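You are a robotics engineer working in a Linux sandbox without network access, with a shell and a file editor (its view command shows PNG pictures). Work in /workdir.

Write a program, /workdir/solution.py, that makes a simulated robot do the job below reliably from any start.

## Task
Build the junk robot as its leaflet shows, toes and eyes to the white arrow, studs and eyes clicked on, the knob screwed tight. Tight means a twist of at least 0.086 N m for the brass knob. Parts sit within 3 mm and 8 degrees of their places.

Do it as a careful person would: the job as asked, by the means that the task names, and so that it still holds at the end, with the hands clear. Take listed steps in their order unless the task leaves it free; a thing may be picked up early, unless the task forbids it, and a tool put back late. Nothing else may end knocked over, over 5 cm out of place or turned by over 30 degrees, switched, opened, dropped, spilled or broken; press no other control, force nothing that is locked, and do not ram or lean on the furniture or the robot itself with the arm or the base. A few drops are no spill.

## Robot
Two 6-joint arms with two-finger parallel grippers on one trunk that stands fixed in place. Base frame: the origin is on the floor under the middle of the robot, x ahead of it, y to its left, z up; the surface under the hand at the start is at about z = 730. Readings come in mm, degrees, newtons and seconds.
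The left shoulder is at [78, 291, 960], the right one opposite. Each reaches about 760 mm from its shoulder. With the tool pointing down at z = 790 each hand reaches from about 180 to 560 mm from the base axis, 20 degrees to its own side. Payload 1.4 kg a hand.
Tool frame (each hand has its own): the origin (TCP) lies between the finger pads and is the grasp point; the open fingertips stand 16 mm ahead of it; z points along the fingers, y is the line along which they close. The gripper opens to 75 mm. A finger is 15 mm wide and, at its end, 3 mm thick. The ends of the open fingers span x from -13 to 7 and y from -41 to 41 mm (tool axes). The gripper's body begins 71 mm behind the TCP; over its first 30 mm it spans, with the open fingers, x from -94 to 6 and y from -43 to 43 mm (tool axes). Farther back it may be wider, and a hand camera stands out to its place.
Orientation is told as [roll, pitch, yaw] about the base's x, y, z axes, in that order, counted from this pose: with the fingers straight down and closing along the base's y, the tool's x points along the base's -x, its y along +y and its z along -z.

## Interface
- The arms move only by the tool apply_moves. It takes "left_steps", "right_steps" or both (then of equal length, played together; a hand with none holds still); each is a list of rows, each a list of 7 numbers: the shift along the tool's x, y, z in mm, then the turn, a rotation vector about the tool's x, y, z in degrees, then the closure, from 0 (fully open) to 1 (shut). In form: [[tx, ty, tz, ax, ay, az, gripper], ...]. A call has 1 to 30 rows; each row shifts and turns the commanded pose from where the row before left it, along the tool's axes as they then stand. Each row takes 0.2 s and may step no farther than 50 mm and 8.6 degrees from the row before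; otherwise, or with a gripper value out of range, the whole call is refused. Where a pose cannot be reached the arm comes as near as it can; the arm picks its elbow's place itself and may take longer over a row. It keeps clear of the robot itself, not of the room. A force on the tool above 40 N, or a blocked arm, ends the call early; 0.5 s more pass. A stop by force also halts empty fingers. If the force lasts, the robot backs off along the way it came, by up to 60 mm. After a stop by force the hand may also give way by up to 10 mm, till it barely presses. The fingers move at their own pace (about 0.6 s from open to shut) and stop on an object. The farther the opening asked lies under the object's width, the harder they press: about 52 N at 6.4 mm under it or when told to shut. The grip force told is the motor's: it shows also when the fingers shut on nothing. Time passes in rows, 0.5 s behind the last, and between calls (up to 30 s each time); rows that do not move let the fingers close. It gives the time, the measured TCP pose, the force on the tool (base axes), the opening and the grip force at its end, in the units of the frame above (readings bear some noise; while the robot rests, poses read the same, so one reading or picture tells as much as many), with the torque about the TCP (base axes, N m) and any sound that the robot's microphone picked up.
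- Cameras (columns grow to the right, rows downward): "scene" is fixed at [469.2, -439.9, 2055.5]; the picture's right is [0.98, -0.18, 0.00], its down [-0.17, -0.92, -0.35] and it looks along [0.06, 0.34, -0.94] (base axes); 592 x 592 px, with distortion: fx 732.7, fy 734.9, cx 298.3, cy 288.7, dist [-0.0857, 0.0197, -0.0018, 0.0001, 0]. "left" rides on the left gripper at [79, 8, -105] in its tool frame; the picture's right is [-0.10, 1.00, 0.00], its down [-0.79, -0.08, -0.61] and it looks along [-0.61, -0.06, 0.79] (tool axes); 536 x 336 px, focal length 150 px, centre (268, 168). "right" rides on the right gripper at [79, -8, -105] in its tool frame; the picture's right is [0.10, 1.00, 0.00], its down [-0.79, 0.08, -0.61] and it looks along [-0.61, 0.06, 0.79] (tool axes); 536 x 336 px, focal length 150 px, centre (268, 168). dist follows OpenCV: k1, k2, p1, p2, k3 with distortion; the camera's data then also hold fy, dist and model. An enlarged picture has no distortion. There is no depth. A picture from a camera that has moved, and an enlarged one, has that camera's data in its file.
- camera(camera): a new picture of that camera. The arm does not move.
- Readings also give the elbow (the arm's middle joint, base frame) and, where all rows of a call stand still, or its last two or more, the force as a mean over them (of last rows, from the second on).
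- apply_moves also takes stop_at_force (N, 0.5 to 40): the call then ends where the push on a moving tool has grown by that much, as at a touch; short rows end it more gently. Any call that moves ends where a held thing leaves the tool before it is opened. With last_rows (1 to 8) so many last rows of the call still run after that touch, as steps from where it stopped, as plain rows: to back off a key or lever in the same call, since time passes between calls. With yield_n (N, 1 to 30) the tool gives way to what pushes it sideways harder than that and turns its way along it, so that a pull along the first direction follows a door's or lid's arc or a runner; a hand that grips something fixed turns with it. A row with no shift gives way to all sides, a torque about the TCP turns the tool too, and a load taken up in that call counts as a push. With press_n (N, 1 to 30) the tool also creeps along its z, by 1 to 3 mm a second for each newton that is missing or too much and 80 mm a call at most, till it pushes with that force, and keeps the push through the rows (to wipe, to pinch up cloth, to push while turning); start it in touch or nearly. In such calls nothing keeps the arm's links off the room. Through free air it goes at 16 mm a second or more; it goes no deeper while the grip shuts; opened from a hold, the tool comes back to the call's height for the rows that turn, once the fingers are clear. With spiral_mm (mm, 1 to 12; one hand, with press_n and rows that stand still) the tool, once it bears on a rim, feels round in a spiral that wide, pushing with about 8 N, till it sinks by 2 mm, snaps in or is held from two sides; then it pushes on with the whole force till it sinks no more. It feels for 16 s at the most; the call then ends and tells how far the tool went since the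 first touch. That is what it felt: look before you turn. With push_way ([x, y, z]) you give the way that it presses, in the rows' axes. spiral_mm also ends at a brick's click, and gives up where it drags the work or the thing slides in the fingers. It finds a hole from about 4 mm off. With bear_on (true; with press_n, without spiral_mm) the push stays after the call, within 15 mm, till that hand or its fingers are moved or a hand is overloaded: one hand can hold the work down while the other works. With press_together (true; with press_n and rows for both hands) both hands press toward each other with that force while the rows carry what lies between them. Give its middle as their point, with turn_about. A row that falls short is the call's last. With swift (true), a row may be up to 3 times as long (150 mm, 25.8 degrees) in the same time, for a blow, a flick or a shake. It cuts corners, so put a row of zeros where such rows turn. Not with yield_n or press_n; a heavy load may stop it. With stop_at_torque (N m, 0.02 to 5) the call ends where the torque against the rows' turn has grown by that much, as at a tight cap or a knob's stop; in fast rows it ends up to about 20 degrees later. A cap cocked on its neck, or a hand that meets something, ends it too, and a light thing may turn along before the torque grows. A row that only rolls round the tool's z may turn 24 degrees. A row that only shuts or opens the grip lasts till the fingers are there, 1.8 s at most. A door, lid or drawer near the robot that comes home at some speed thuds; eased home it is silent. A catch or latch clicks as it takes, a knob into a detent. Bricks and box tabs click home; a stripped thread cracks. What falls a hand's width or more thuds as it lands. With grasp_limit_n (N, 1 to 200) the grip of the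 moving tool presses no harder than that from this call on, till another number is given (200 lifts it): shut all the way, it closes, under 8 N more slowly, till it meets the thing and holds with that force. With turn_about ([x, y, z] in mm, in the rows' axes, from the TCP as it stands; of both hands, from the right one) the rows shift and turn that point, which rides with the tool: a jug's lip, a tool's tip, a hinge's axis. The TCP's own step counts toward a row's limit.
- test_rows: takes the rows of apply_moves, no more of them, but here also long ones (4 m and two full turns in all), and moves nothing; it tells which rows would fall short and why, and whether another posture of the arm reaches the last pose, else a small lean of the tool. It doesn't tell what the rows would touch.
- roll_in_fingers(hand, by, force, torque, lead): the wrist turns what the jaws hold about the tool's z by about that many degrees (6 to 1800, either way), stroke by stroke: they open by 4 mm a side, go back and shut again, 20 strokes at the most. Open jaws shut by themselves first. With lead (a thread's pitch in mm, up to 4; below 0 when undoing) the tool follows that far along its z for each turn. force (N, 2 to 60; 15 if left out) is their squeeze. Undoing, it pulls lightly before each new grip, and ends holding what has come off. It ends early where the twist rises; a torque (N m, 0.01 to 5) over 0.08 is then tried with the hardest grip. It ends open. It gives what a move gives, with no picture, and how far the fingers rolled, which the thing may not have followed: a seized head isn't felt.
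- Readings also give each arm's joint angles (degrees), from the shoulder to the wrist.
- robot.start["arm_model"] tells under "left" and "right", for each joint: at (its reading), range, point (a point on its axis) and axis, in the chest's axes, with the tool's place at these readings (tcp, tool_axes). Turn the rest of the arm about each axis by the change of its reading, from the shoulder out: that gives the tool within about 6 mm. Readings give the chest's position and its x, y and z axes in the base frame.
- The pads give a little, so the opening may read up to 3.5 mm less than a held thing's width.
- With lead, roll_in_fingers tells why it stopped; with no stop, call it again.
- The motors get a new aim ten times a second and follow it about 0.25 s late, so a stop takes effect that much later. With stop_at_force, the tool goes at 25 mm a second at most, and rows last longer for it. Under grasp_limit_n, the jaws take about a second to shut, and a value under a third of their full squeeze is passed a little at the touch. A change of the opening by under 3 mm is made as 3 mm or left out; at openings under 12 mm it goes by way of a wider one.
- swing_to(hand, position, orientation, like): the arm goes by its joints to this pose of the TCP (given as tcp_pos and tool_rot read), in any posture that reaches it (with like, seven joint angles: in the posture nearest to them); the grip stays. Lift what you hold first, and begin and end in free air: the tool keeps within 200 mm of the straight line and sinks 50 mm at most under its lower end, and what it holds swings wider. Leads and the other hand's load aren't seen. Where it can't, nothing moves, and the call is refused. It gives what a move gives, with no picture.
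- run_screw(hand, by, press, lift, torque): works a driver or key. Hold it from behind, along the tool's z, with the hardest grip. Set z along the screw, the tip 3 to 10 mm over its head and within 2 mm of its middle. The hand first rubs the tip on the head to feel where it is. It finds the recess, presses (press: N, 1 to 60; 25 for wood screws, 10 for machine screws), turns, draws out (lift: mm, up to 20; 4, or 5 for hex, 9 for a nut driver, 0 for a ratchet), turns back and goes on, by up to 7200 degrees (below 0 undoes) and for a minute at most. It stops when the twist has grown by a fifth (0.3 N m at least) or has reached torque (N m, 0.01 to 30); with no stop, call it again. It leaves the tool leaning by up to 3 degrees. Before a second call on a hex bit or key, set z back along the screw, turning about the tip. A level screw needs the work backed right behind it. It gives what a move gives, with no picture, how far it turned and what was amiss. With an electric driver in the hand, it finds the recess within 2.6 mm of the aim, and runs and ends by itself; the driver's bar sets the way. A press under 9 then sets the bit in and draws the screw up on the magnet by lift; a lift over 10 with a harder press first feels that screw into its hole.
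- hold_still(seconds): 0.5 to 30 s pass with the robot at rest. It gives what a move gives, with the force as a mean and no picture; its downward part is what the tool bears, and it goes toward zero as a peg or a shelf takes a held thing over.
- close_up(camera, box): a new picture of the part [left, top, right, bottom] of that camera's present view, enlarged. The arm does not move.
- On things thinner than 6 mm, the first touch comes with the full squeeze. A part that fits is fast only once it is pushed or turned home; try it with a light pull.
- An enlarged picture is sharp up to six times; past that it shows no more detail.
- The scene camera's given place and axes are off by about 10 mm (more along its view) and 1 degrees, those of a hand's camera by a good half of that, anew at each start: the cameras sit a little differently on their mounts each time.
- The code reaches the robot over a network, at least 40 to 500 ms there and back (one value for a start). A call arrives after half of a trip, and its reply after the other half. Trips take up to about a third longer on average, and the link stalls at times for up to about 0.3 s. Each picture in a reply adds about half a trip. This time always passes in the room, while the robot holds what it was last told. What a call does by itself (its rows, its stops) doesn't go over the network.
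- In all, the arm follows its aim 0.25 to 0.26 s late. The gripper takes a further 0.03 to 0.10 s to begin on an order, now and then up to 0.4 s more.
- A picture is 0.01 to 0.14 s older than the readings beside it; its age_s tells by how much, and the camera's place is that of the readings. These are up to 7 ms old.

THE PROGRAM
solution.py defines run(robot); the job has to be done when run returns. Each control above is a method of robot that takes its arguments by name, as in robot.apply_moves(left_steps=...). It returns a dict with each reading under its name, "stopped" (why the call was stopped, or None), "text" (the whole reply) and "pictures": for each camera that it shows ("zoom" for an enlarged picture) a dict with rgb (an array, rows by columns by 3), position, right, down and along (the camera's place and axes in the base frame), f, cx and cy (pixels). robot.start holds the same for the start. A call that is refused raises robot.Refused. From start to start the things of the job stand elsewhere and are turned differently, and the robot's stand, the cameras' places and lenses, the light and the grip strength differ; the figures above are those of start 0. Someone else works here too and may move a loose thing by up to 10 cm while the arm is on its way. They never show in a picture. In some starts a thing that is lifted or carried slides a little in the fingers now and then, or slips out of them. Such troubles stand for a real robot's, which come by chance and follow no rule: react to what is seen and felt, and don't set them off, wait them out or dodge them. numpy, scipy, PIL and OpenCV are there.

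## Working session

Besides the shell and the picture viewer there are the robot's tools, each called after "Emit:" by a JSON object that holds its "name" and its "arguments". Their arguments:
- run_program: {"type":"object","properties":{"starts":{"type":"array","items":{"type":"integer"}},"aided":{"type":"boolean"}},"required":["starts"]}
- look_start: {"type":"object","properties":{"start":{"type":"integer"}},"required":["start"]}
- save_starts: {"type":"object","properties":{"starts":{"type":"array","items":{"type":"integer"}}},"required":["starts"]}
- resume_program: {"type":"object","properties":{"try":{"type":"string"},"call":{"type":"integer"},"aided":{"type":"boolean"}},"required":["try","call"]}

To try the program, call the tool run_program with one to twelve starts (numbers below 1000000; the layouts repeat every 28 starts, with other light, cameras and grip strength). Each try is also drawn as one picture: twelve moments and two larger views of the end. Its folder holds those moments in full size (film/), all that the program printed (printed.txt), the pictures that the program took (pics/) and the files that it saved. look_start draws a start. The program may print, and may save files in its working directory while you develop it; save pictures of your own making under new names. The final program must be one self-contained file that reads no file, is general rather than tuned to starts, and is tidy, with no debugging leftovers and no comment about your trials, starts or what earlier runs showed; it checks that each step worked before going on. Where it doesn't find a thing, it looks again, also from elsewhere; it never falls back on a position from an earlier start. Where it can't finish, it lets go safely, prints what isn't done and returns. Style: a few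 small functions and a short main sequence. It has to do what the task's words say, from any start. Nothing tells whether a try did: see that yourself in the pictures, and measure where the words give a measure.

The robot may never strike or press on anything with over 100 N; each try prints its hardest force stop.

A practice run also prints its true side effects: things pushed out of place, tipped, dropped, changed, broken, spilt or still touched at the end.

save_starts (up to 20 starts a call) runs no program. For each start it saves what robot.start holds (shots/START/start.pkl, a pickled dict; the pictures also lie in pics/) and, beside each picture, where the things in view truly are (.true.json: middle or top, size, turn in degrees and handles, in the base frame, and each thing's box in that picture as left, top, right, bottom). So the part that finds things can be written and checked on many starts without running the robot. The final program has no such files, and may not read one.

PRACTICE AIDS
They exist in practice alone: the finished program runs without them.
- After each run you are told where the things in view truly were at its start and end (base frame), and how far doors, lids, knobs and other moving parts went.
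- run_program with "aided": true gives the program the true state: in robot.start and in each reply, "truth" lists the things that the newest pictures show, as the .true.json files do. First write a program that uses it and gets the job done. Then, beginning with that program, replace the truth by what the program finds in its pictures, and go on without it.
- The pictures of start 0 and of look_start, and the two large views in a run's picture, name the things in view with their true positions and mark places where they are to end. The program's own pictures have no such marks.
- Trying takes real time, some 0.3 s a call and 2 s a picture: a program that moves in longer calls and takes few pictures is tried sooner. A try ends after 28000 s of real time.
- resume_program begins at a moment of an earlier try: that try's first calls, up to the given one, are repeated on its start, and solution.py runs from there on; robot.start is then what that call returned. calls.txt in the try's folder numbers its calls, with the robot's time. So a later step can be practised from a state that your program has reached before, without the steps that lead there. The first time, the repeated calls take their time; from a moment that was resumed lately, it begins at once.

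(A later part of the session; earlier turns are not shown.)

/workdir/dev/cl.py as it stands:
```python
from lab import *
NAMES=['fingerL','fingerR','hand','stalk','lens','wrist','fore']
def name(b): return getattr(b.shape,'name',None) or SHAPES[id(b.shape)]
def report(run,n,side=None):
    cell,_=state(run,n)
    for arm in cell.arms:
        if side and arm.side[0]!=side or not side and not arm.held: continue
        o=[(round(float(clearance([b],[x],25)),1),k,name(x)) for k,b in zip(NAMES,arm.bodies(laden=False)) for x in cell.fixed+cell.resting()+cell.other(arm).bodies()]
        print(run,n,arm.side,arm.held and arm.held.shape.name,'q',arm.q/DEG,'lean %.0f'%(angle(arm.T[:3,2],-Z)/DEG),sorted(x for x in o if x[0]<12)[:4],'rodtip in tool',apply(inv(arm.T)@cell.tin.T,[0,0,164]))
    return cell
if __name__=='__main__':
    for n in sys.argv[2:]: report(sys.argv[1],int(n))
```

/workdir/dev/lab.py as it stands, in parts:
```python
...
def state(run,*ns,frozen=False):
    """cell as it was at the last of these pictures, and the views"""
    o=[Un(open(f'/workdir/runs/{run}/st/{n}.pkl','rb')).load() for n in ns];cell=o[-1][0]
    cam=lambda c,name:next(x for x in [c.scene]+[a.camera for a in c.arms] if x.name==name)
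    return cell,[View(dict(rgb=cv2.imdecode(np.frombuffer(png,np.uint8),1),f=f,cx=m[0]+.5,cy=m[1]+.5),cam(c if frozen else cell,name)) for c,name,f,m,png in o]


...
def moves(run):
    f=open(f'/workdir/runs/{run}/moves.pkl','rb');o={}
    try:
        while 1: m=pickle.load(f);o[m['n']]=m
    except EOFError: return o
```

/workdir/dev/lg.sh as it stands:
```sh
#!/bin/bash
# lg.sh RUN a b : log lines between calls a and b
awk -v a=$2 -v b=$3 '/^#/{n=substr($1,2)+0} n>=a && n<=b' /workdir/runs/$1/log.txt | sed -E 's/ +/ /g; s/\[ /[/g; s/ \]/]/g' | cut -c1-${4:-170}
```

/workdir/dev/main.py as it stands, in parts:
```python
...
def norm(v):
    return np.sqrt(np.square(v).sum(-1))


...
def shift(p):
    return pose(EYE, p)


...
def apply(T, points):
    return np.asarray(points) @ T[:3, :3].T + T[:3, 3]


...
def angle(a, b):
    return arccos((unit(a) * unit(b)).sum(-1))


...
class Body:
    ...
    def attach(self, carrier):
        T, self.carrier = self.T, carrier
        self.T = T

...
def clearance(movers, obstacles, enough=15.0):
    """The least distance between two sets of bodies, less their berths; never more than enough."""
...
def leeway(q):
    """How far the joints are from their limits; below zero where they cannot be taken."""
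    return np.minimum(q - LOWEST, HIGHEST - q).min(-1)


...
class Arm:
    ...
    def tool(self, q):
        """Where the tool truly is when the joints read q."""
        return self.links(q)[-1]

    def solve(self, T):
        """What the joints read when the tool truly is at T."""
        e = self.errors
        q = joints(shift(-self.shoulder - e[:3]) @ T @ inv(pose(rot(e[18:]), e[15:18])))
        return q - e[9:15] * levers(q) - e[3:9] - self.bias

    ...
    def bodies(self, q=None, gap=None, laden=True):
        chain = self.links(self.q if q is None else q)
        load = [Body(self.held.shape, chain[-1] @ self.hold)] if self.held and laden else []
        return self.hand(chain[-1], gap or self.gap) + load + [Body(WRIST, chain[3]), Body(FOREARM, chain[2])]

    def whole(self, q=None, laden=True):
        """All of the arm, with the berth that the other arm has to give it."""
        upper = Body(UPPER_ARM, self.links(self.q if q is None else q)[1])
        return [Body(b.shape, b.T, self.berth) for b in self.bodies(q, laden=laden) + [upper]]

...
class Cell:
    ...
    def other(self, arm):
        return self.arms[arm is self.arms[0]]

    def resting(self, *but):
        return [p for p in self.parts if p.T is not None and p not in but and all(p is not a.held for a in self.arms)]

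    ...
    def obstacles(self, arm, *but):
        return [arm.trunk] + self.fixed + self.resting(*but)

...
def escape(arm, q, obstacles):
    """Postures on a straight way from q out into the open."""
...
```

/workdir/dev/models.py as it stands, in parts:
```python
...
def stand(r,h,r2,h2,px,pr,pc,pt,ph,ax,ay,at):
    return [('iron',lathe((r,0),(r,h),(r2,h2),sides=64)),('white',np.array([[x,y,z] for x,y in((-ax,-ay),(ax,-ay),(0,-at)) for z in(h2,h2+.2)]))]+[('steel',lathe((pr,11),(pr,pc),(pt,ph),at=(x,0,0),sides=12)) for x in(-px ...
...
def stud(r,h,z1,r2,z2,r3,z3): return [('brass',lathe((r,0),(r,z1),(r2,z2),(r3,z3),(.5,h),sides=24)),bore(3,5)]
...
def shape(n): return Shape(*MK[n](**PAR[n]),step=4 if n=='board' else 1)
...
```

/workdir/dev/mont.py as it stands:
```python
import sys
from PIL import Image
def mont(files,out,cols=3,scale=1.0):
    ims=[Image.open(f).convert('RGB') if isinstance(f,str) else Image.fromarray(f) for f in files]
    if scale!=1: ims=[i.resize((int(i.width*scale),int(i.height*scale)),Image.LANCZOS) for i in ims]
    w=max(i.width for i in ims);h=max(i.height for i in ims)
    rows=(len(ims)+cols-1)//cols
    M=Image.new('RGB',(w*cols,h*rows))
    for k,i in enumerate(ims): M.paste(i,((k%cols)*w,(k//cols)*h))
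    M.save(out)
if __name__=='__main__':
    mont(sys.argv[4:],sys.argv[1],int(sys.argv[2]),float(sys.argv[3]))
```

```bash
cd /workdir/dev; cat > t_.py <<'P'
from lab import *
for run,n0 in (('030_start18',855),('030_start18',874),('030_start14',650),('030_start14',672),('030_start20',812)):
    ns=sorted(int(os.path.basename(f)[:-4]) for f in glob.glob(f'../runs/{run}/st/*.pkl'));n0=max(n for n in ns if n<=n0)
    cell,_=state(run,n0);M=moves(run);stud=cell.seats[8].part
    print(run,n0)
    for n in range(n0-2,n0+9):
        if n in M:
            m=M[n];arm=cell.arms[m['side']=='right'];T=arm.tool(m['q1']);c=apply(T,box((-6.5,5.5),(-2.5,2.5),(16,)));c=c[c[:,2].argmin()]
            print('  ',n,m['by'],m['side'],c-apply(stud.T,12*Z),'lean %.0f'%(angle(T[:3,2],-Z)/DEG),T[2,:3],m['f'],m['q1']/DEG)
P
python3 t_.py; bash lg.sh 030_start23 555 790 120 | grep -v trim | head -60
```

```text
030_start18 855
   854 glide right [0.88 1.32 9.44] lean 41 [-0.6   0.24 -0.76] [2.1 1.6 1.6] [ 42.55  40.07 -20.12  28.47   1.47  18.35]
   856 nudge right [ 0.25 -0.04  8.54] lean 40 [-0.6   0.24 -0.76] [0.6 1.  0. ] [ 42.47  40.15 -20.26  28.96   1.52  18.32]
   857 glide right [ 1.08  2.48 -0.18] lean 41 [-0.6   0.24 -0.76] [-1.5 -1.5 -0.3] [ 42.64  40.73 -19.1   26.91   1.41  18.37]
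   858 push right [ 6.53  7.87 -7.12] lean 42 [-0.62  0.25 -0.75] [0.1 1.  3.1] [ 42.67  41.96 -19.03  24.51   1.46  18.35]
   859 push right [ 11.92  12.22 -12.24] lean 43 [-0.63  0.25 -0.73] [0.  0.  2.8] [ 42.72  42.94 -18.94  22.31   1.2   18.37]
   860 push right [ 21.47  19.51 -19.14] lean 45 [-0.66  0.26 -0.71] [-0.1 -0.7  1.6] [ 42.65  44.47 -18.78  18.42   1.16  18.38]
   862 glide right [-0.06  0.68 16.2 ] lean 40 [-0.59  0.24 -0.77] [ 0.   0.  -0.9] [ 42.62  40.74 -23.37  32.18   1.26  18.44]
   863 glide right [-4.59 -3.45 25.49] lean 40 [-0.59  0.24 -0.77] [-2.3 -1.3 -0.2] [ 42.61  38.71 -21.97  32.6    1.23  18.46]
030_start18 874
   873 glide right [ 0.85 -0.07  7.31] lean 37 [-0.49  0.35 -0.8 ] [-1.7 -0.6  0.4] [ 41.35  42.77 -25.37  34.88   2.36  30.51]
   875 nudge right [-0.57  0.22  7.43] lean 37 [-0.48  0.35 -0.8 ] [2.7 2.  1.3] [ 41.33  42.79 -25.48  35.19   2.8   30.56]
   876 glide right [0.78 1.01 0.7 ] lean 37 [-0.49  0.35 -0.8 ] [1.3 0.  0.1] [ 41.37  42.95 -24.09  33.24   2.67  30.25]
   877 push right [ 2.83  1.64 -1.41] lean 37 [-0.49  0.35 -0.79] [-1.1 -1.7  2.8] [ 41.3   43.03 -23.52  32.12   2.59  30.3 ]
   879 glide right [-2.78  0.42 19.13] lean 36 [-0.48  0.34 -0.81] [-0.8 -1.6 -0.7] [ 41.54  42.76 -28.31  38.48   2.7   30.31]
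   880 glide right [-5.83 -3.28 26.51] lean 36 [-0.48  0.34 -0.81] [0.7 0.5 0. ] [ 41.47  41.26 -27.38  38.97   2.63  30.3 ]
   882 glide right [-375.87 -574.94  109.56] lean 20 [-0.34  0.01 -0.94] [ 0.6  0.3 -1. ] [-75.64 -25.01  23.85  70.56   0.4   -0.79]
030_start14 650
   649 glide right [1.59 0.24 4.62] lean 34 [-0.38  0.42 -0.83] [-1.9 -0.8 -0.4] [ 38.87  42.46 -25.6   35.82   4.09  41.12]
   651 nudge right [ 1.09 -0.01  4.39] lean 34 [-0.37  0.42 -0.83] [-1.5 -0.6  0.1] [ 38.78  42.47 -25.58  35.92   4.4   41.18]
   652 nudge right [0.86 0.   4.41] lean 34 [-0.37  0.42 -0.83] [-0.8 -0.5 -1.4] [ 38.77  42.5  -25.64  36.03   4.46  41.22]
   653 glide right [2.7  0.53 0.13] lean 35 [-0.38  0.42 -0.82] [1.1 0.4 0.4] [ 38.88  42.48 -24.51  34.38   3.93  40.96]
   654 push right [  8.97  -1.21 -12.51] lean 34 [-0.39  0.41 -0.83] [0.8 1.  0.8] [ 38.61  43.89 -24.28  32.91   3.11  41.06]
   655 push right [ 14.47  -0.85 -14.92] lean 35 [-0.4   0.41 -0.82] [-0.6  0.3  4. ] [ 38.34  44.36 -24.22  31.64   2.95  41.27]
   656 push right [ 15.97  -1.28 -15.74] lean 35 [-0.4   0.42 -0.82] [-1.1 -0.9  3.8] [ 38.16  44.43 -24.07  31.27   3.02  41.59]
   658 glide right [ 0.75 -1.67 20.8 ] lean 34 [-0.38  0.41 -0.83] [-0.6 -0.7  0.2] [ 38.8   42.18 -28.98  39.82   4.01  40.93]
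030_start14 670
   669 glide right [ 0.96 -0.95  9.08] lean 35 [-0.42  0.39 -0.82] [2.2 1.4 0.7] [ 37.94  45.18 -31.51  39.86  10.97  26.31]
   671 glide right [2.53 0.63 0.15] lean 36 [-0.43  0.4  -0.81] [0.9 1.1 0.1] [ 37.94  45.2  -29.26  37.    11.07  26.28]
   672 push right [  9.36   0.43 -11.94] lean 36 [-0.44  0.39 -0.81] [0.9 1.5 1.6] [ 37.78  46.44 -28.76  34.94  10.18  26.33]
   673 push right [ 13.71   2.36 -14.07] lean 36 [-0.45  0.39 -0.8 ] [ 0.  -0.3  4. ] [ 37.71  46.92 -28.82  33.73  10.06  26.41]
   674 push right [ 15.84   2.33 -14.82] lean 37 [-0.45  0.4  -0.8 ] [-1.3 -1.6  4.2] [ 37.51  47.08 -28.78  33.23  10.25  26.57]
   676 glide right [ 1.12 -0.68 21.66] lean 35 [-0.42  0.4  -0.82] [-1.6 -1.4 -1. ] [ 37.92  45.14 -34.19  42.41  11.06  26.36]
030_start20 808
#555 seat 0.55 [0.33 -0.24 0.65] [0.12 0.04 -0.02]
#555 == ckpt clock 953 cpu 70 real 1027
#555 ==== seat 7 shoulder stud
#555 best turn 0.86 0.0
#555 plan 1.17
#555 take shoulder stud left lean 45.0 [410.36 -75.96 748.05]
#561 sees 0.73 0.88 [0.12 -0.09 -0. -0. 0. 0.24]
#563 sees 0.65 0.88 [0.11 0.16 0. -0. -0. -0.02]
#571 gap 13.7 15 [0.6 -0.4 0.]
#573 hold 0.67 [0.3 0.11 -0.44 0.09 -0.38 -0.13]
#573 mounting 0.56 0
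#581 hold 0.69 [0.03 0.01 0.01 -0.1 0.17 0.02]
#583 turned iron stand [5.06 2.02 0. 0. 0. 2.39]
#585 work 0.51 [2.28 -1.33 21.82] [-0.17 -0.8 0.] [0.4 0.3 -0.1]
#588 work 0.45 [-0.56 -0.97 9.24] [0.47 0.83 0.] [1.5 0.7 -0.7]
#592 work 0.38 [-1.14 0.39 5.93] [0.79 0.51 0.] [-0.3 -0.5 -1.6]
#595 work 0.41 [2.83 5.36 4.69] [-2.11 -1.06 -0.] [-1.5 0.6 0.3]
#599 work 0.41 [-0.11 0.3 4.63] [-2.5 0.06 -0.] [-0.9 -0.3 -0.6]
#602 work 0.4 [0.38 -0.02 -3.08] [-2.53 0.97 -0.] [-0.3 0.5 -1.1]
#605 work 0.38 [0.35 -0.05 -3.03] [-2.58 1.68 -0.] [-0.2 0. -0.5]
#608 work 0.36 [-0.52 1.67 15.37] [-2.2 -0.47 -0.] [2.7 1. 1.1]
#611 work 0.41 [1.16 -0.35 -3.83] [-1.36 2.26 -0.] [-0.3 -0.3 -1.]
#621 sees 0.07 0.51 [0.01 -0.02 -0.09 0. 0. -0.]
#621 !! Trying again: the shoulder stud does not lie as expected
#640 seat 0.04 [-0.16 -0.24 1.05] [0.33 -0.34 -0.26]
#646 seat 0.03 [0.11 0.21 1.48] [-0.93 0.69 -0.09]
#650 seat 0.03 [0.02 -0.05 10.47] [-0.06 0.4 0.02]
#663 found shoulder stud 0.5 [530.69 239.77 736.05] 0.0 True
#663 !! Trying again: the shoulder stud does not show on its peg
#673 best turn 0.84 0.0
#673 plan 1.16
#673 take shoulder stud left lean -7.5 [294.82 102.17 748.05]
#676 sees 0.74 0.89 [0.26 -0.45 -0. 0. -0. 0.26]
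#678 sees 0.73 0.89 [-0.04 -0.15 -0. 0. -0. 0.01]
#686 gap 13.7 15 [1.4 -0.3 -0.3]
#688 hold 0.68 [0.16 0.1 -0.49 -0. 0.54 -0.12]
#688 mounting 0.88 0
#696 hold 0.59 [0.1 -0.04 -0.11 0.02 -0.43 0.]
#700 work 0.57 [1.21 0.83 13.16] [0.21 0.56 0.] [0.3 -0.3 -0.4]
#712 work 0.56 [-0.85 1.62 11.53] [1.18 0.4 0.] [0.2 -0.1 -0.2]
#715 work 0.62 [-0.84 1.82 9.65] [1.35 0.02 0.] [-5.6 0.8 -0.1]
#718 work 0.59 [-0.84 1.79 9.6] [1.34 -0.48 0.] [-3.3 0.1 2.9]
#721 work 0.6 [-1.54 3.55 12.3] [0.91 -0.48 0.] [4.1 -0.8 1.1]
#726 work 0.51 [-1.57 2.47 13.51] [1.78 0.06 0.] [0.1 0.2 -1.2]
#729 work 0.57 [-0.82 1.78 14.08] [1.89 0.24 0.] [-3.6 0.2 -2.1]
#732 work 0.58 [-0.71 1.81 9.52] [1.65 -0.21 0.] [0.5 0.4 4.2]
#735 work 0.6 [-0.5 2.56 9.58] [0.9 -0.6 0.] [-0.4 -0.1 2.8]
#738 work 0.54 [-1.21 4.4 10.85] [0.56 -0.06 0.] [-3.9 0.9 -1.5]
#747 work 0.55 [-0.23 2.28 13.05] [1.19 0.9 0.] [-4.8 0.6 -1.4]
#750 work 0.57 [-0.33 0.25 13.41] [1.6 1.53 0.] [-3.2 0.8 -0.4]
#756 work 0.58 [-0.93 1.41 13.32] [2.09 1.26 0.] [2.5 -0.8 0.1]
#759 work 0.58 [-0.06 1.91 9.73] [1.88 0.36 0.] [-2.6 0.5 1.9]
#762 work 0.56 [-0.14 1.86 9.97] [1.22 0.26 0.] [-5.6 0.8 1.9]
#765 work 0.53 [-1.01 4.21 11.38] [0.6 0.54 0.] [-3. 0.5 -1.5]
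#778 work 0.56 [-0.21 1.3 11.98] [1.49 1.69 0.] [0.1 -1.4 0.1]
#781 work 0.56 [0.26 1.19 6.44] [1.29 1.47 0.] [-1.1 0.7 1.6]
#784 work 0.55 [0.22 1.37 6.42] [1.03 1.1 0.] [-0.7 1.5 2.6]
#785 !! Trying again: the shoulder stud does not go onto its peg
#790 hold 0.67 [0.01 0.03 -0.12 -0.68 -0.15 -0.07]Traceback (most recent call last):
  File "/workdir/dev/t_.py", line 9, in <module>
    print('  ',n,m['by'],m['side'],c-apply(stud.T,12*Z),'lean %.0f'%(angle(T[:3,2],-Z)/DEG),T[2,:3],m['f'],m['q1']/DEG)
                                           ^^^^^^
AttributeError: 'NoneType' object has no attribute 'T'
```

```bash
cd /workdir/dev; o=../runs/030_start23/ov; ls $o | awk '$1>"0545" && $1<"0735"' | tr '\n' ' '; python3 mont.py ../tmp/a.png 1 1 $o/0555_seat.jpg $o/0592_work.jpg $o/0640_seat.jpg $o/0718_work.jpg
```

```text
0547_work.jpg 0550_hand.jpg 0554_hand.jpg 0555_seat.jpg 0560_hand.jpg 0561_see.jpg 0563_see.jpg 0573_hold.jpg 0581_hold.jpg 0582_hand.jpg 0583_hand.jpg 0585_work.jpg 0588_work.jpg 0592_work.jpg 0595_work.jpg 0599_work.jpg 0602_work.jpg 0605_work.jpg 0608_work.jpg 0611_work.jpg 0620_hand.jpg 0621_see.jpg 0636_hand.jpg 0639_hand.jpg 0640_seat.jpg 0641_hand.jpg 0645_hand.jpg 0646_seat.jpg 0647_hand.jpg 0649_hand.jpg 0650_seat.jpg 0675_hand.jpg 0676_see.jpg 0678_see.jpg 0688_hold.jpg 0696_hold.jpg 0697_hand.jpg 0698_hand.jpg 0700_work.jpg 0712_work.jpg 0715_work.jpg 0718_work.jpg 0721_work.jpg 0726_work.jpg 0729_work.jpg 0732_work.jpg 
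```

View /workdir/tmp/a.png

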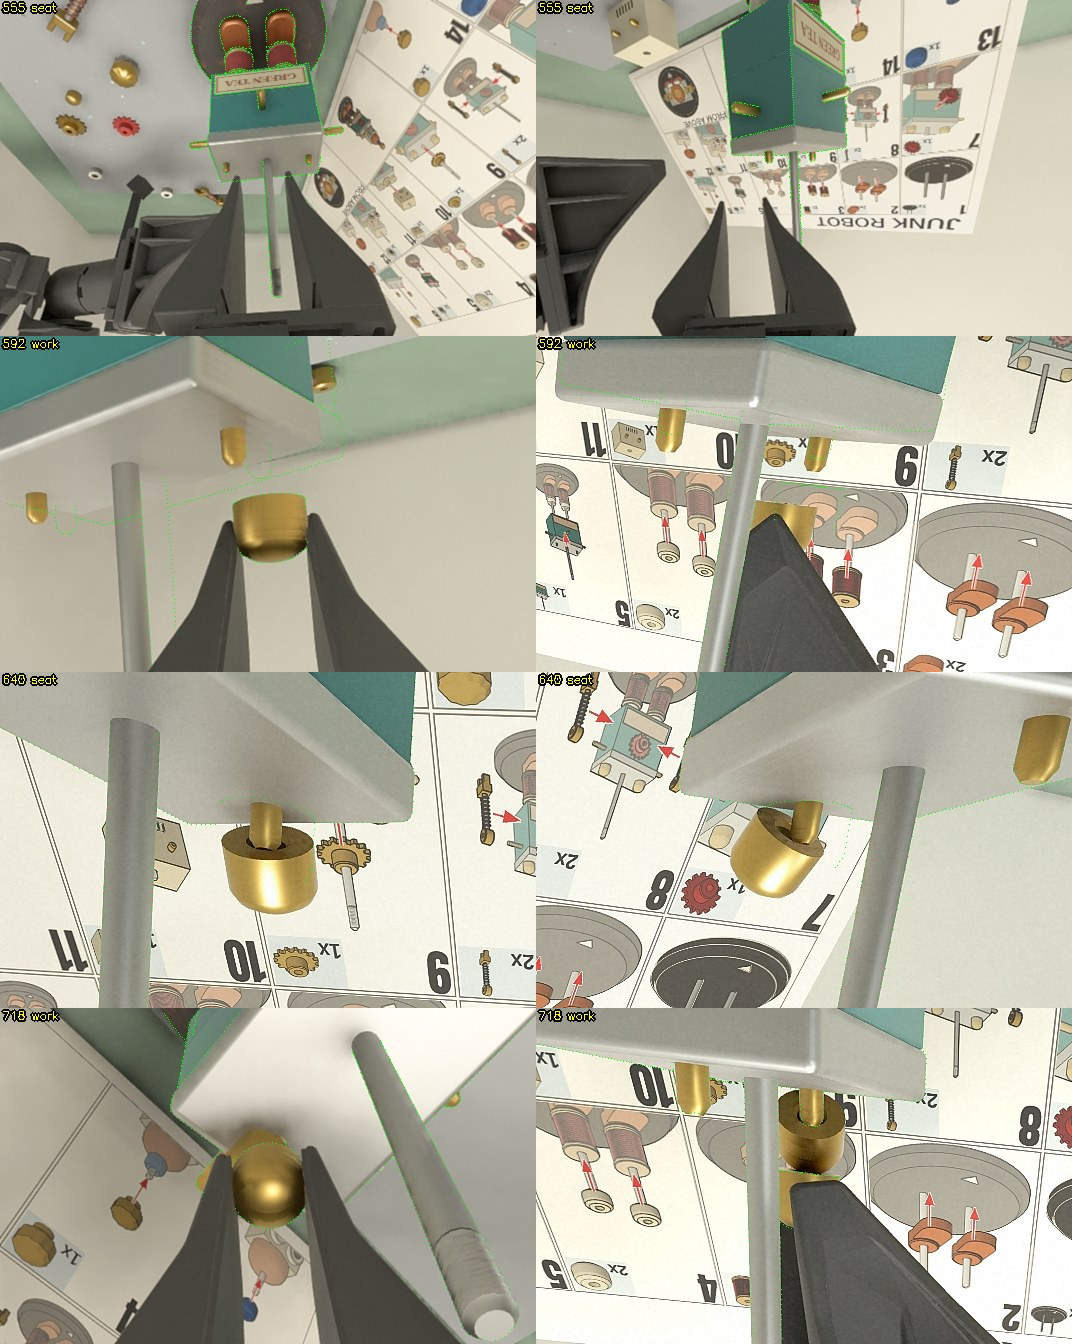

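```bash
cd /workdir/dev; o=../runs/030_start23/ov; python3 mont.py ../tmp/a.png 2 1 $o/0582_hand.jpg $o/0583_hand.jpg; cat t_work.py; cat > t_.py <<'P'
from lab import *
for n in (581,582,583,584,585,587,588,591):
    cell,v=state('030_start23',n)
    print(n,v[0].camera.name,[ (a.q/DEG,a.bias/DEG) for a in cell.arms],cell.stand.T[:3,3])
P
python3 t_.py; grep -m2 -E '^#[0-9]+ \[' ../runs/030_start23/log.txt
```

```text
"""replay look_at_work on stored pictures"""
from lab import *
import re
out=[];main.log=lambda *a:out.append(a);main.snap=lambda *a:None
def upgrade(cell):
    if len(cell.fixed)==5:
        t=cell.fixed.pop(0)
        for a in cell.arms: a.trunk,a.berth,a.mishaps,a.astray=t,18,[],False
def replay(run,n,i):
    cell,views=state(run,n-1,n);upgrade(cell);seat=leaflet(cell)[i];arm=next(a for a in cell.arms if a.held)
    for v in views: v.camera.view=lambda *a,v=v:v
    look_at_work(cell,arm,seat);return cell,views,arm
if __name__=='__main__':
  for s in sys.argv[1].split(','):
    run=f'029_start{s}';i=None;k=0
    for l in open(f'/workdir/runs/{run}/log.txt'):
        if m:=re.search(r'==== seat (\d+)',l): i=int(m[1])
        if ' mounting ' in l: k=0
        if (m:=re.match(r'#(\d+) +work (\[.*?\]) (\[.*?\])',l)) and i in eval(sys.argv[2]):
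            k+=1
            if k!=2: continue
            try: t=time.process_time();replay(run,int(m[1]),i)
            except Exception as e: print(s,i,m[1],'ERR',repr(e)[:60]);continue
            old=np.array(m[3][1:-1].split(),float);print(s,i,m[1],m[2],round(out[-1][1],2),(out[-1][2]-old).round(1),'%.1fs'%(time.process_time()-t))
581 left [(array([ -9.24,  28.84,  -4.22,  32.96, -33.93,  48.42]), array([ 0.,  0.,  0., -0., -0.,  0.])), (array([ 59.27,  23.05,  26.64, -34.88, -48.16,  15.16]), array([-0., -0.,  0.,  0.,  0., -0.]))] [493.08 117.32 742.  ]
582 left [(array([ -9.24,  28.84,  -4.22,  32.96, -33.93,  48.42]), array([ 0.,  0.,  0., -0., -0.,  0.])), (array([ 59.27,  23.05,  26.64, -34.88, -48.16,  15.16]), array([-0., -0.,  0.,  0.,  0., -0.]))] [493.08 117.32 742.  ]
583 right [(array([ -9.24,  28.84,  -4.22,  32.96, -33.93,  48.42]), array([ 0.36,  0.17, -0.67,  0.7 , -0.5 ,  0.12])), (array([ 59.27,  23.05,  26.64, -34.88, -48.16,  15.16]), array([-0., -0.,  0.,  0.,  0., -0.]))] [492.76 117.78 742.  ]
584 left [(array([ -9.24,  28.84,  -4.22,  32.96, -33.93,  48.42]), array([ 0.36,  0.17, -0.67,  0.7 , -0.5 ,  0.12])), (array([ 59.27,  23.05,  26.64, -34.88, -48.16,  15.16]), array([ 0.3 ,  0.41, -0.68,  0.33,  0.16, -0.59]))] [497.85 119.46 742.  ]
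585 right [(array([ -9.24,  28.84,  -4.22,  32.96, -33.93,  48.42]), array([ 0.36,  0.17, -0.67,  0.7 , -0.5 ,  0.12])), (array([ 59.27,  23.05,  26.64, -34.88, -48.16,  15.16]), array([ 0.3 ,  0.41, -0.68,  0.33,  0.16, -0.59]))] [497.85 119.46 742.  ]
587 left [(array([ -9.09,  31.01,  -5.28,  33.4 , -33.94,  48.86]), array([ 0.65, -0.17, -0.57,  1.02, -0.79,  0.25])), (array([ 59.24,  23.02,  26.63, -34.86, -48.13,  15.16]), array([ 0.3 ,  0.41, -0.68,  0.33,  0.16, -0.59]))] [497.85 119.46 742.  ]
588 right [(array([ -9.09,  31.01,  -5.28,  33.4 , -33.94,  48.86]), array([ 0.65, -0.17, -0.57,  1.02, -0.79,  0.25])), (array([ 59.24,  23.02,  26.63, -34.86, -48.13,  15.16]), array([ 0.3 ,  0.41, -0.68,  0.33,  0.16, -0.59]))] [497.85 119.46 742.  ]
591 left [(array([ -9.2 ,  30.94,  -5.05,  32.73, -33.98,  48.74]), array([ 0.7 , -0.27, -0.43,  1.15, -0.61,  0.52])), (array([ 59.2 ,  22.97,  26.63, -34.84, -48.09,  15.16]), array([ 0.3 ,  0.41, -0.68,  0.33,  0.16, -0.59]))] [497.85 119.46 742.  ]
#47 [-21.38 -23.81  -1.62] [ 1.32 -0.4   0.4   1.5  -0.02 -2.74  0.    0.41 -0.2   4.62  3.41  0.  ] [ 0.61 -0.12 -0.96] [ 0.11 -0.43 -0.03]
#73 [ -8.76 -26.66  -0.62] [ 0.77  0.07 -0.82  2.51  0.82 -1.42  0.    0.69  2.12  1.58 -0.23  0.  ] [ 1.    0.11 -0.16] [-0.1  -0.14 -0.04]
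```

View /workdir/tmp/a.png

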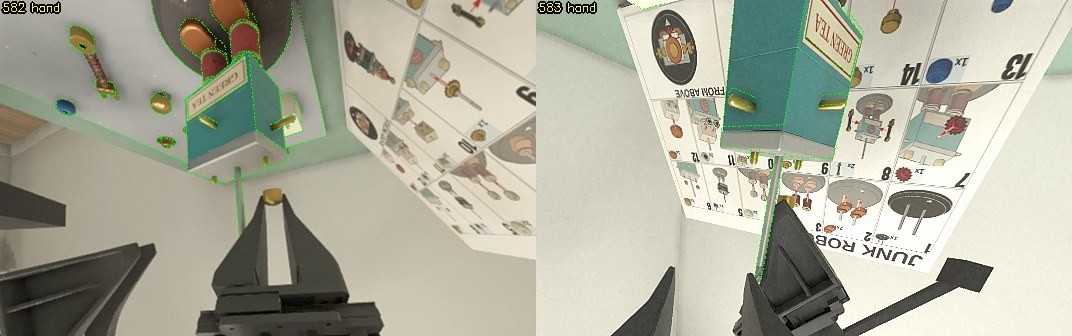

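```bash
cd /workdir/dev; bash lg.sh 030_start20 1125 1256 110 | grep -v trim; echo; bash lg.sh 030_start23 1554 1726 110 | grep -v trim; echo;  bash lg.sh 030_start21 1100 1304 110 | grep -v trim | tail -32
```

```text
#1125 seat 0.63 [-0.07 0.32 0.25] [-0.3 0.09 0.28]
#1125 == ckpt clock 1840 cpu 175 real 2371
#1125 ==== seat 14 eye
#1125 plan 1.18
#1125 take eye left lean 22.5 [570.25 150.43 747.45]
#1130 sees 0.57 0.66 [0.23 -0.21 0. 0. -0. 0.48]
#1132 sees 0.57 0.68 [-0.23 -0.01 -0. 0. -0. 0.05]
#1136 gap 17.6 19 [1.5 0.6 -0.6]
#1138 hold 0.48 [-1.08 -0.13 1.28 0.12 -0.54 -0.14]
#1138 mounting 0.74 0
#1148 hold 0.64 [-0.35 -0.04 0.53 -0.08 -0.3 -0.11]
#1152 work 0.52 [-2.25 -7.87 12.42] [-0.09 0.08 -0.76] [-0.3 -0.8 -0.3]
#1160 work 0.54 [1.17 -0.13 13.72] [-0.03 0.03 -0.5] [-0.6 0.6 -0.4]
#1164 work 0.53 [1.96 -0.02 13.86] [-0.02 0.02 -0.54] [0.1 1.5 -0.8]
#1167 work 0.44 [-0.56 1.35 -1.7] [0.57 -0.47 1.79] [0.1 0.4 0.1]
#1170 work 0.42 [0.07 0.32 -3.65] [0.75 -0.66 4.43] [-0.1 -2.4 -0.5]
#1173 work 0.42 [0.1 -0.06 -3.29] [1.36 -1.18 4.25] [0.1 1.8 -0.2]
#1174 SOUND heard: thud
#1175 SOUND heard: thud, thud
#1180 sees 0.66 0.84 [-0.17 -0.26 0.25 0.04 0.01 -0.01]
#1182 sees 0.69 0.85 [-0.02 -0.13 0.03 0.07 -0.03 0.25]
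#1185 pinch left 0.74 41.9
#1193 seat 0.01 [0.21 -0.15 3.] [0.05 0.14 -0.54]
#1199 seat 0.01 [0. 0.08 7.57] [-0.13 0.08 0.01]
#1205 seat 0.01 [0.02 -0.05 1.36] [0.11 -0.01 0.28]
#1255 !! Trying again: the eye does not show on its peg

#1554 == ckpt clock 2629 cpu 201 real 3788
#1554 ==== seat 15 eye
#1554 plan 1.75
#1554 take eye right lean 52.5 [510.42 -188.07 747.45]
#1559 sees 0.52 0.88 [0.12 1.84 0. -0. -0. 0.1]
#1561 sees 0.28 0.61 [-0.47 0.34 0. -0. 0. -0.06]
#1561 !! Trying again: the eye does not lie as expected
#1582 tried 15 [('eye', 0.61, 1), ('eye', 0.61, 1), ('eye', 0.61, 1), ('eye', 0.61, 1), ('eye', 0.6, 1), ('eye
#1582 examined eye 0.61 [510.7 -186.59 748.42] [0.16 -0.36 0.97]
#1582 plan 1.76
#1582 take eye right lean 45.0 [510.7 -186.59 747.45]
#1586 sees 0.57 0.84 [0.35 -0.44 0. 0. -0. -0.02]
#1588 sees 0.55 0.68 [-0.02 0.3 0. -0. 0. 0.24]
#1593 gap 17.8 19 [0.6 0. 0.1]
#1595 hold 0.59 [0.53 0.03 -1.03 -0.01 -1.25 -0.31]
#1595 mounting 1.09 0
#1605 hold 0.61 [0.06 0.02 0.06 -0.04 0.68 0.18]
#1609 work 0.59 [-1.22 2.58 16.03] [-0.45 -0.44 1.33] [-0.6 -3.6 0.6]
#1617 work 0.57 [1.64 -0.44 13.94] [-0.58 -0.57 -0.4] [0.1 0.4 -0.3]
#1622 work 0.55 [0.2 -0.18 14.37] [-0.4 -0.4 0.11] [-2.2 -4.2 1.2]
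#1626 work 0.56 [0.88 -0.03 13.6] [-0.36 -0.36 -0.18] [0. -0.3 -0.2]
#1629 work 0.46 [0.15 -0.03 -5.35] [-1. -0.94 -0.59] [-0.3 1.2 1.3]
#1635 SOUND heard: thud, thud
#1638 sees 0.52 0.75 [-0.05 0.08 0.24 -0.09 -0.07 0.5]
#1640 sees 0.62 0.78 [-0.03 0.04 -0.01 -0.08 -0.07 0.13]
#1646 pinch right 0.44 41.8
#1654 seat 0.02 [0.07 0.06 -0.73] [-0.28 0.02 0.02]
#1658 seat 0.06 [0.02 -0.38 7.48] [1.1 -0.66 -0.3]
#1662 seat 0.04 [0.07 -0.35 7.66] [0.63 -0.15 -0.37]
#1676 found eye 0.33 [577.99 150.17 740.03] 83.79 False
#1683 tried 49 [('eye', 0.36, 86), ('eye', 0.36, 86), ('eye', 0.36, 86), ('eye', 0.35, 86), ('eye', 0.35, 86),
#1683 examined eye 0.36 [578.49 151.06 738.93] [0.51 0.89 -1.1]
#1689 found eye 0.55 [468.06 276.08 737.83] 17.42 False
#1695 tried 49 [('eye', 0.22, 58), ('eye', 0.22, 56), ('eye', 0.21, 56), ('eye', 0.21, 123), ('eye', 0.21, 55)
#1695 examined eye 0.22 [468. 275.91 734.59] [-0.06 -0.17 -3.24]
#1725 !! Trying again: the eye does not show on its peg

#1186 found eye 0.38 [406.38 -67.2 747.45] 180.0 False
#1192 tried 22 [('eye', 0.57, 178), ('eye', 0.57, 178), ('eye', 0.56, 178), ('eye', 0.56, 178), ('eye', 0.55, 
#1192 examined eye 0.57 [407.5 -67.04 745.77] [1.12 0.16 -1.68]
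#1192 plan 4.83
#1192 take eye right lean 157.5 [407.5 -67.04 747.45]
#1198 sees 0.62 0.73 [-0.08 0.46 -0. -0. -0. -0.21]
#1200 sees 0.58 0.73 [-0.1 0.08 -0. -0. -0. 0.08]
#1210 gap 17.9 19 [-0.4 -1.3 1.2]
#1212 hold 0.55 [-0.68 0.04 0.4 0.28 -0.67 0.11]
#1216 hold 0.57 [0.68 -0.12 -1.34 -0.32 0.05 -0.23]
#1217 laid [-1.06 0.39 -0.25 -0.07 0.17 0.07] [0.4 -0.6 -0.4]
#1239 tried 34 [('eye', 0.5, 88), ('eye', 0.5, 88), ('eye', 0.49, 88), ('eye', 0.49, 88), ('eye', 0.49, 88), (
#1239 examined eye 0.5 [408.92 -48.4 752.19] [-2.95 -2.55 0.07]
#1239 plan 3.05
#1239 take eye left lean 90.0 [408.92 -48.4 752.19]
#1246 sees 0.54 0.87 [0.42 -0.07 -0.15 1.05 -0.16 0.63]
#1248 sees 0.52 0.84 [-0.21 -0.36 -0.02 0.08 -0.13 0.24]
#1251 gap 17.9 19 [0.3 -0.3 -0.3]
#1253 hold 0.4 [-0.06 -0.23 0.26 0.23 0.47 -1.15]
#1253 mounting 2.85 0
#1262 hold 0.39 [0.07 0.02 -0.06 0.02 -0.4 0.24]
#1266 work 0.54 [0.09 6.89 14.86] [0.29 -0.31 0.61] [-1.6 0.8 1.]
#1282 work 0.55 [4.63 0.59 13.76] [0.01 -0.01 0.58] [0.7 -0.8 -1.7]
#1285 work 0.55 [3.33 -0.49 12.04] [0.22 -0.23 1.] [0.2 -0.3 -1.2]
#1288 work 0.53 [-0.31 -0.29 -3.54] [0.56 -0.62 5.09] [0.4 -0.3 -0.2]
#1291 work 0.54 [-0.41 -0.16 -4.33] [0.81 -0.91 5.08] [0.8 -0.4 -0.8]
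#1297 sees 0.7 0.88 [0.06 0.05 -0.08 -0.03 0. 0.19]
#1299 sees 0.72 0.88 [-0.01 -0.03 0.14 -0. -0.04 -0.2]
#1302 SOUND heard: snap
#1302 pinch left 0.61 45.1
#1304 == ckpt clock 2128 cpu 205 real 2720
#1304 ==== seat 13 spice tin
```

```bash
cd /workdir/dev; cat > sweep.py <<'P'
"""sweep.py RUN state a b : least clearances along logged moves"""
from cl import *
def sweep(run,n0,a,b):
    ns=sorted(int(os.path.basename(f)[:-4]) for f in glob.glob(f'../runs/{run}/st/*.pkl'));n0=max(n for n in ns if n<=n0)
    cell,_=state(run,n0);M=moves(run)
    for n in range(a,b+1):
        if n not in M: continue
        m=M[n];arm=cell.arms[m['side']=='right'];oth=cell.other(arm);oq=next((M[k]['q1'] for k in range(n,0,-1) if k in M and M[k]['side']==oth.side));o={}
        path=np.vstack([m['q0'],m['cmd'][:-3] if m['by']=='glide' else m['q1'],m['q1']])
        for i,q in enumerate(path):
            bs=arm.bodies(q,GAP,laden=bool(m['held']));nm=NAMES[:5]+['load']*(len(bs)>7)+NAMES[5:]
            for k,bb in zip(nm,bs):
                for x in [arm.trunk]+cell.fixed+cell.resting()+oth.bodies(oq,laden=False):
                    if norm(x.centre-bb.centre)<x.shape.radius+bb.shape.radius+40:
                        c=clearance([bb],[x],25)+bb.berth+x.berth
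                        if c<14: o[k,name(x)]=min(o.get((k,name(x)),(99,0)),(round(float(c),1),i))
        print(n,m['side'][0],m['by'],len(path),m['held'],(m['q1']/DEG).round(),'miss %.0f'%(abs(m['q1']-m['goal'][0]).max()/DEG) if m['goal'] else '',m['f'],sorted((v,k) for k,v in o.items())[:3])
if __name__=='__main__':
    GAP=float(sys.argv[5]) if len(sys.argv)>5 else None
    sweep(sys.argv[1],*map(int,sys.argv[2:5]))
P
python3 sweep.py 030_start23 1637 1627 1637 36; bash lg.sh 030_start21 1100 1186 110 | grep -v trim | tail -16; o=../runs/030_start23/ov;  python3 mont.py ../tmp/a.png 1 1 $o/1629_work.jpg ../runs/030_start20/ov/1173_work.jpg
```

```text
1627 r glide 8 eye [ 63.  79. -45. -37. -69. -88.] miss 0 [-0.3  1.2  1.3] [((-0.3, 6), ('fingerL', 'spice tin')), ((2.2, 2), ('fingerL', 'eye')), ((6.2, 7), ('fingerR', 'spice tin'))]
1630 r grip 3 None [ 64.  79. -45. -37. -69. -88.]  [ 0.   0.1 -0.7] [((2.5, 0), ('fingerL', 'spice tin')), ((6.2, 0), ('fingerR', 'spice tin')), ((6.9, 1), ('fingerL', 'eye'))]
1631 r glide 5 None [ 64.  78. -42. -40. -70. -88.] miss 1 [-0.2 -0.3 -1. ] [((-0.7, 1), ('fingerL', 'eye')), ((2.6, 0), ('fingerL', 'spice tin')), ((3.4, 4), ('fingerR', 'eye'))]
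1633 l glide 34 None [ 75. -25.  25.  70.   0.   0.] miss 0 [ 0.1 -0.6 -0.8] [((9.7, 0), ('fingerL', 'tea tin'))]
1634 r glide 7 None [ 65.  74. -37. -41. -71. -89.] miss 0 [ 0.2 -0.2 -0.2] [((4.0, 0), ('fingerR', 'eye')), ((4.4, 1), ('fingerL', 'eye')), ((5.8, 0), ('fingerL', 'spice tin'))]
1635 r glide 29 None [ 46.  46. -35.  22.  -4.   9.] miss 1 [-1.  -0.4 -0.8] [((4.5, 0), ('fingerL', 'eye')), ((8.5, 28), ('fingerR', 'tea tin')), ((9.5, 1), ('fingerL', 'spice tin'))]
1636 r glide 11 None [ 46.  40. -18.  10.  -5.   9.] miss 0 [-1.6 -1.5 -0.9] [((0.4, 10), ('fingerR', 'spice tin')), ((1.4, 4), ('fingerR', 'tea tin')), ((5.2, 10), ('fingerL', 'eye'))]
#1124 hold 0.46 [-0.17 0.07 0.46 1.21 -0.78 0.17]
#1125 laid [2.23 -1.3 2.98 -0.24 -0.31 -0.02] [1.3 -0.6 -0.3]
#1141 gone eye [482.19 -69.43 752.05]
#1141 found eye 0.39 [492.18 -76.15 747.45] 180.0 False
#1148 tried 26 [('eye', 0.54, 178), ('eye', 0.54, 178), ('eye', 0.54, 178), ('eye', 0.54, 178), ('eye', 0.54, 
#1148 examined eye 0.54 [492.69 -75.84 745.84] [0.51 0.31 -1.61]
#1148 plan 5.09
#1148 take eye right lean 165.0 [492.69 -75.84 747.45]
#1152 sees 0.65 0.72 [0.06 -0.29 0. 0. 0. -0.39]
#1154 sees 0.64 0.79 [-0.54 -0.39 -0. 0. 0. -0.07]
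#1156 gap 17.9 19 [-1.9 -0.6 1.2]
#1158 hold 0.5 [0.3 -0.07 -0.49 -0.66 -1.52 -0.12]
#1163 hold 0.48 [0.26 -0.03 -0.53 0.42 -0.51 0.06]
#1164 laid [-3.74 -1.74 0.19 -0.6 0.31 -0.08] [-1.2 -0.8 0.4]
#1179 gone eye [398.88 -70.38 752.05]
#1186 found eye 0.38 [406.38 -67.2 747.45] 180.0 False
```

View /workdir/tmp/a.png

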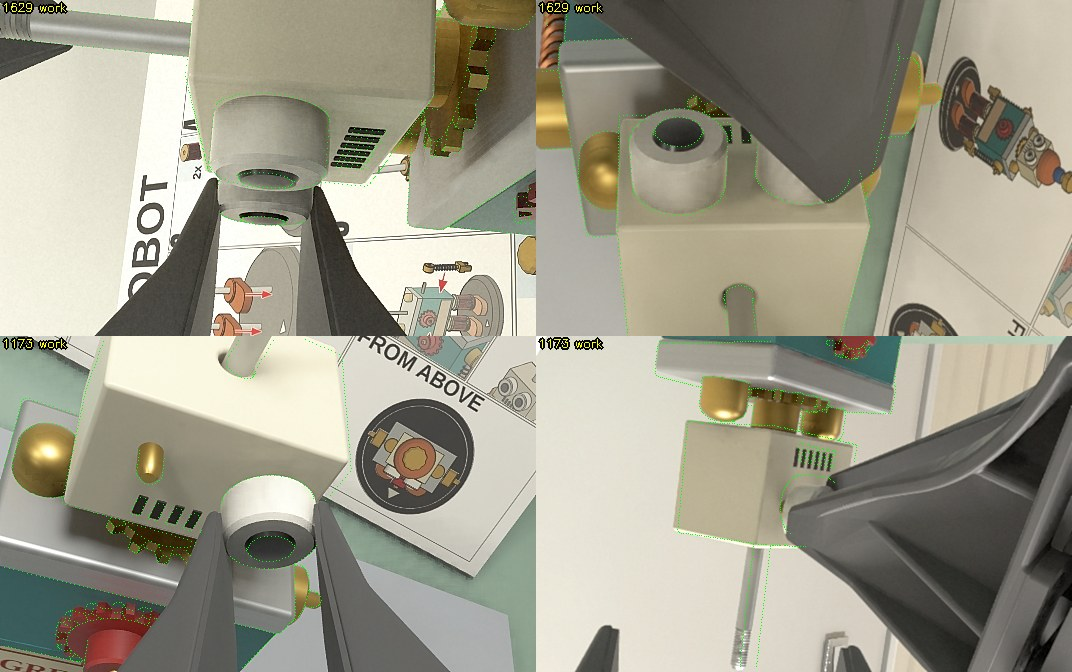

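```bash
cd /workdir/dev; cat > t_.py <<'P'
from cl import *
cell,_=state('030_start23',1629);arm=cell.arms[1];p=arm.held;p.attach(cell.head);arm.held=None;arm.gap=36
ob=cell.obstacles(arm)+cell.other(arm).whole()
T=arm.T;print(T,arm.q/DEG,cell.seats[15].at()[:3,2])
def worst(q): return min((round(float(clearance([b],[x],25)),1),k,name(x)) for k,b in zip(NAMES,arm.bodies(q)) for x in ob)
for nm,w in (('back',-T[:3,2]),('Z',Z),('x',T[:3,0]),('-x',-T[:3,0]),('axis',cell.seats[15].at()[:3,2])):
    print(nm,[(round(leeway(q)/DEG),worst(q)) for q in [arm.solve(shift(w*d)@T) for d in (0,10,20,30)]])
print([arm.tool(q)[:3,3]-T[:3,3] for q in escape(arm,arm.q,ob)])
P
python3 t_.py; echo; bash lg.sh 030_start18 1190 1350 110 | grep -v trim | tail -22;  python3 sweep.py 030_start18 1258 1255 1283 | grep -v nudge | cut -c1-200
```

```text
[[ -0.05   0.03   1.   473.4 ]
 [ -1.     0.01  -0.05 152.44]
 [ -0.02  -1.     0.03 920.11]
 [  0.     0.     0.     1.  ]] [ 63.5   78.7  -45.13 -37.43 -68.8  -87.69] [-0.7   0.71  0.  ]
back [(9, (2.4, 'fingerL', 'spice tin')), (11, (6.7, 'fingerL', 'spice tin')), (10, (6.1, 'fore', 'TRUNK')), (9, (2.9, 'fore', 'TRUNK'))]
Z [(9, (2.4, 'fingerL', 'spice tin')), (10, (-1.3, 'fingerL', 'eye')), (10, (-0.9, 'fingerL', 'spice tin')), (11, (-1.2, 'fingerL', 'eye'))]
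x [(9, (2.4, 'fingerL', 'spice tin')), (13, (-0.3, 'fingerL', 'spice tin')), (13, (-0.7, 'fingerL', 'spice tin')), (13, (-2.1, 'fingerL', 'spice tin'))]
-x [(9, (2.4, 'fingerL', 'spice tin')), (-1, (5.2, 'fore', 'TRUNK')), (-19, (-13.2, 'fore', 'TRUNK')), (-19, (-12.8, 'fore', 'TRUNK'))]
axis [(9, (2.4, 'fingerL', 'spice tin')), (6, (6.5, 'fore', 'TRUNK')), (2, (0.8, 'fore', 'TRUNK')), (-4, (-4.9, 'fore', 'TRUNK'))]
[array([0., 0., 0.]), array([-9.99,  0.47, -0.34])]

#1288 hold 0.55 [-0.42 -0.14 0.67 0.45 -0.82 0.05]
#1289 laid [2.65 4.71 3.3 0.19 -1.26 -0.23] [0.9 -0.2 -0.3]
#1292 sees 0.57 0.84 [-0.5 -0.17 -0. -0. -0. 1.12]
#1303 plan 1.27
#1303 take eye left lean 30.0 [376.63 -70.47 747.45]
#1308 sees 0.59 0.82 [0.12 0.54 -0. -0. -0. -1.05]
#1310 sees 0.57 0.84 [-0.32 -0.21 0. -0. -0. -0.14]
#1318 gap 17.9 19 [0.6 -0.6 0.]
#1320 hold 0.49 [-0.87 -0.36 2.02 -0.19 -0.59 0.24]
#1320 mounting 0.63 0
#1325 hold 0.64 [0.21 -0.06 -0.34 0.42 0.42 -0.12]
#1329 work 0.55 [-2.15 -1.79 11.34] [0.29 -0.15 -0.38] [-0.5 3. -0.4]
#1333 work 0.54 [-0.01 0.19 11.67] [0.94 -0.5 -0.62] [-0.8 0. -0.4]
#1336 work 0.49 [0.22 0.43 -5.53] [1.29 -0.62 0.04] [0.3 2.4 0.3]
#1343 sees 0.61 0.79 [0.08 0.06 0.37 -0.02 0.01 0.]
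#1345 sees 0.67 0.81 [0.05 0.02 0.04 0. 0.03 0.36]
#1348 SOUND heard: snap
#1348 pinch left 0.4 45.2
#1350 == ckpt clock 2166 cpu 237 real 3126
#1350 ==== seat 15 eye
#1350 plan 2.71
#1350 take eye left lean 52.5 [514. 2.88 747.45]
1257 l glide 6 eye [-54.  54. -19.  73.  70.  42.] miss 1 [-0.1  0.5  0.8] [((0.6, 0), ('load', 'spice tin')), ((5.3, 1), ('fingerR', 'spice tin')), ((7.0, 0), ('fingerL', 'spice tin'))]
1260 l glide 18 eye [-53.  71. -52.  86.  65.  25.] miss 15 [-0.2 -1.3  0.3] [((9.0, 2), ('load', 'spice tin')), ((9.4, 6), ('fingerL', 'spice tin')), ((9.4, 6), ('fingerR', 'spice tin'))]
1263 l glide 14 eye [-53.  70. -45.  85.  71.  10.] miss 13 [ 0.1  0.4 -0.5] [((5.3, 2), ('wrist', 'FOREARM'))]
1266 l glide 10 eye [-53.  68. -39.  85.  76.  -0.] miss 9 [ 0.4 -2.9 -2.3] []
1269 l glide 9 eye [-50.  68. -40.  85.  76.  -1.] miss 1 [-0.7 -1.   1.2] [((-2.4, 7), ('load', 'spice tin')), ((1.2, 7), ('fingerL', 'spice tin')), ((2.3, 7), ('fingerR', 'spice tin'))]
1272 l glide 6 eye [-52.  68. -41.  85.  76.  -2.] miss 1 [ 1.2 -3.   0.5] [((3.1, 0), ('fingerR', 'tea tin')), ((4.2, 0), ('load', 'tea tin')), ((4.3, 0), ('load', 'spice tin'))]
1275 l glide 11 eye [-53.  68. -39.  86.  80. -13.] miss 9 [ 0.2 -0.6 -0.5] []
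1278 l glide 24 eye [-53.  80. -58.  86.  84. -38.] miss 31 [ 1.4 -2.9 -1.6] []
1283 l grip 3 eye [-54.  88. -64.  84.  86. -62.] miss 251 [-0.4  2.5  0.9] [((0.5, 0), ('lens', 'BOARD')), ((12.5, 0), ('lens', 'TABLE'))]
```

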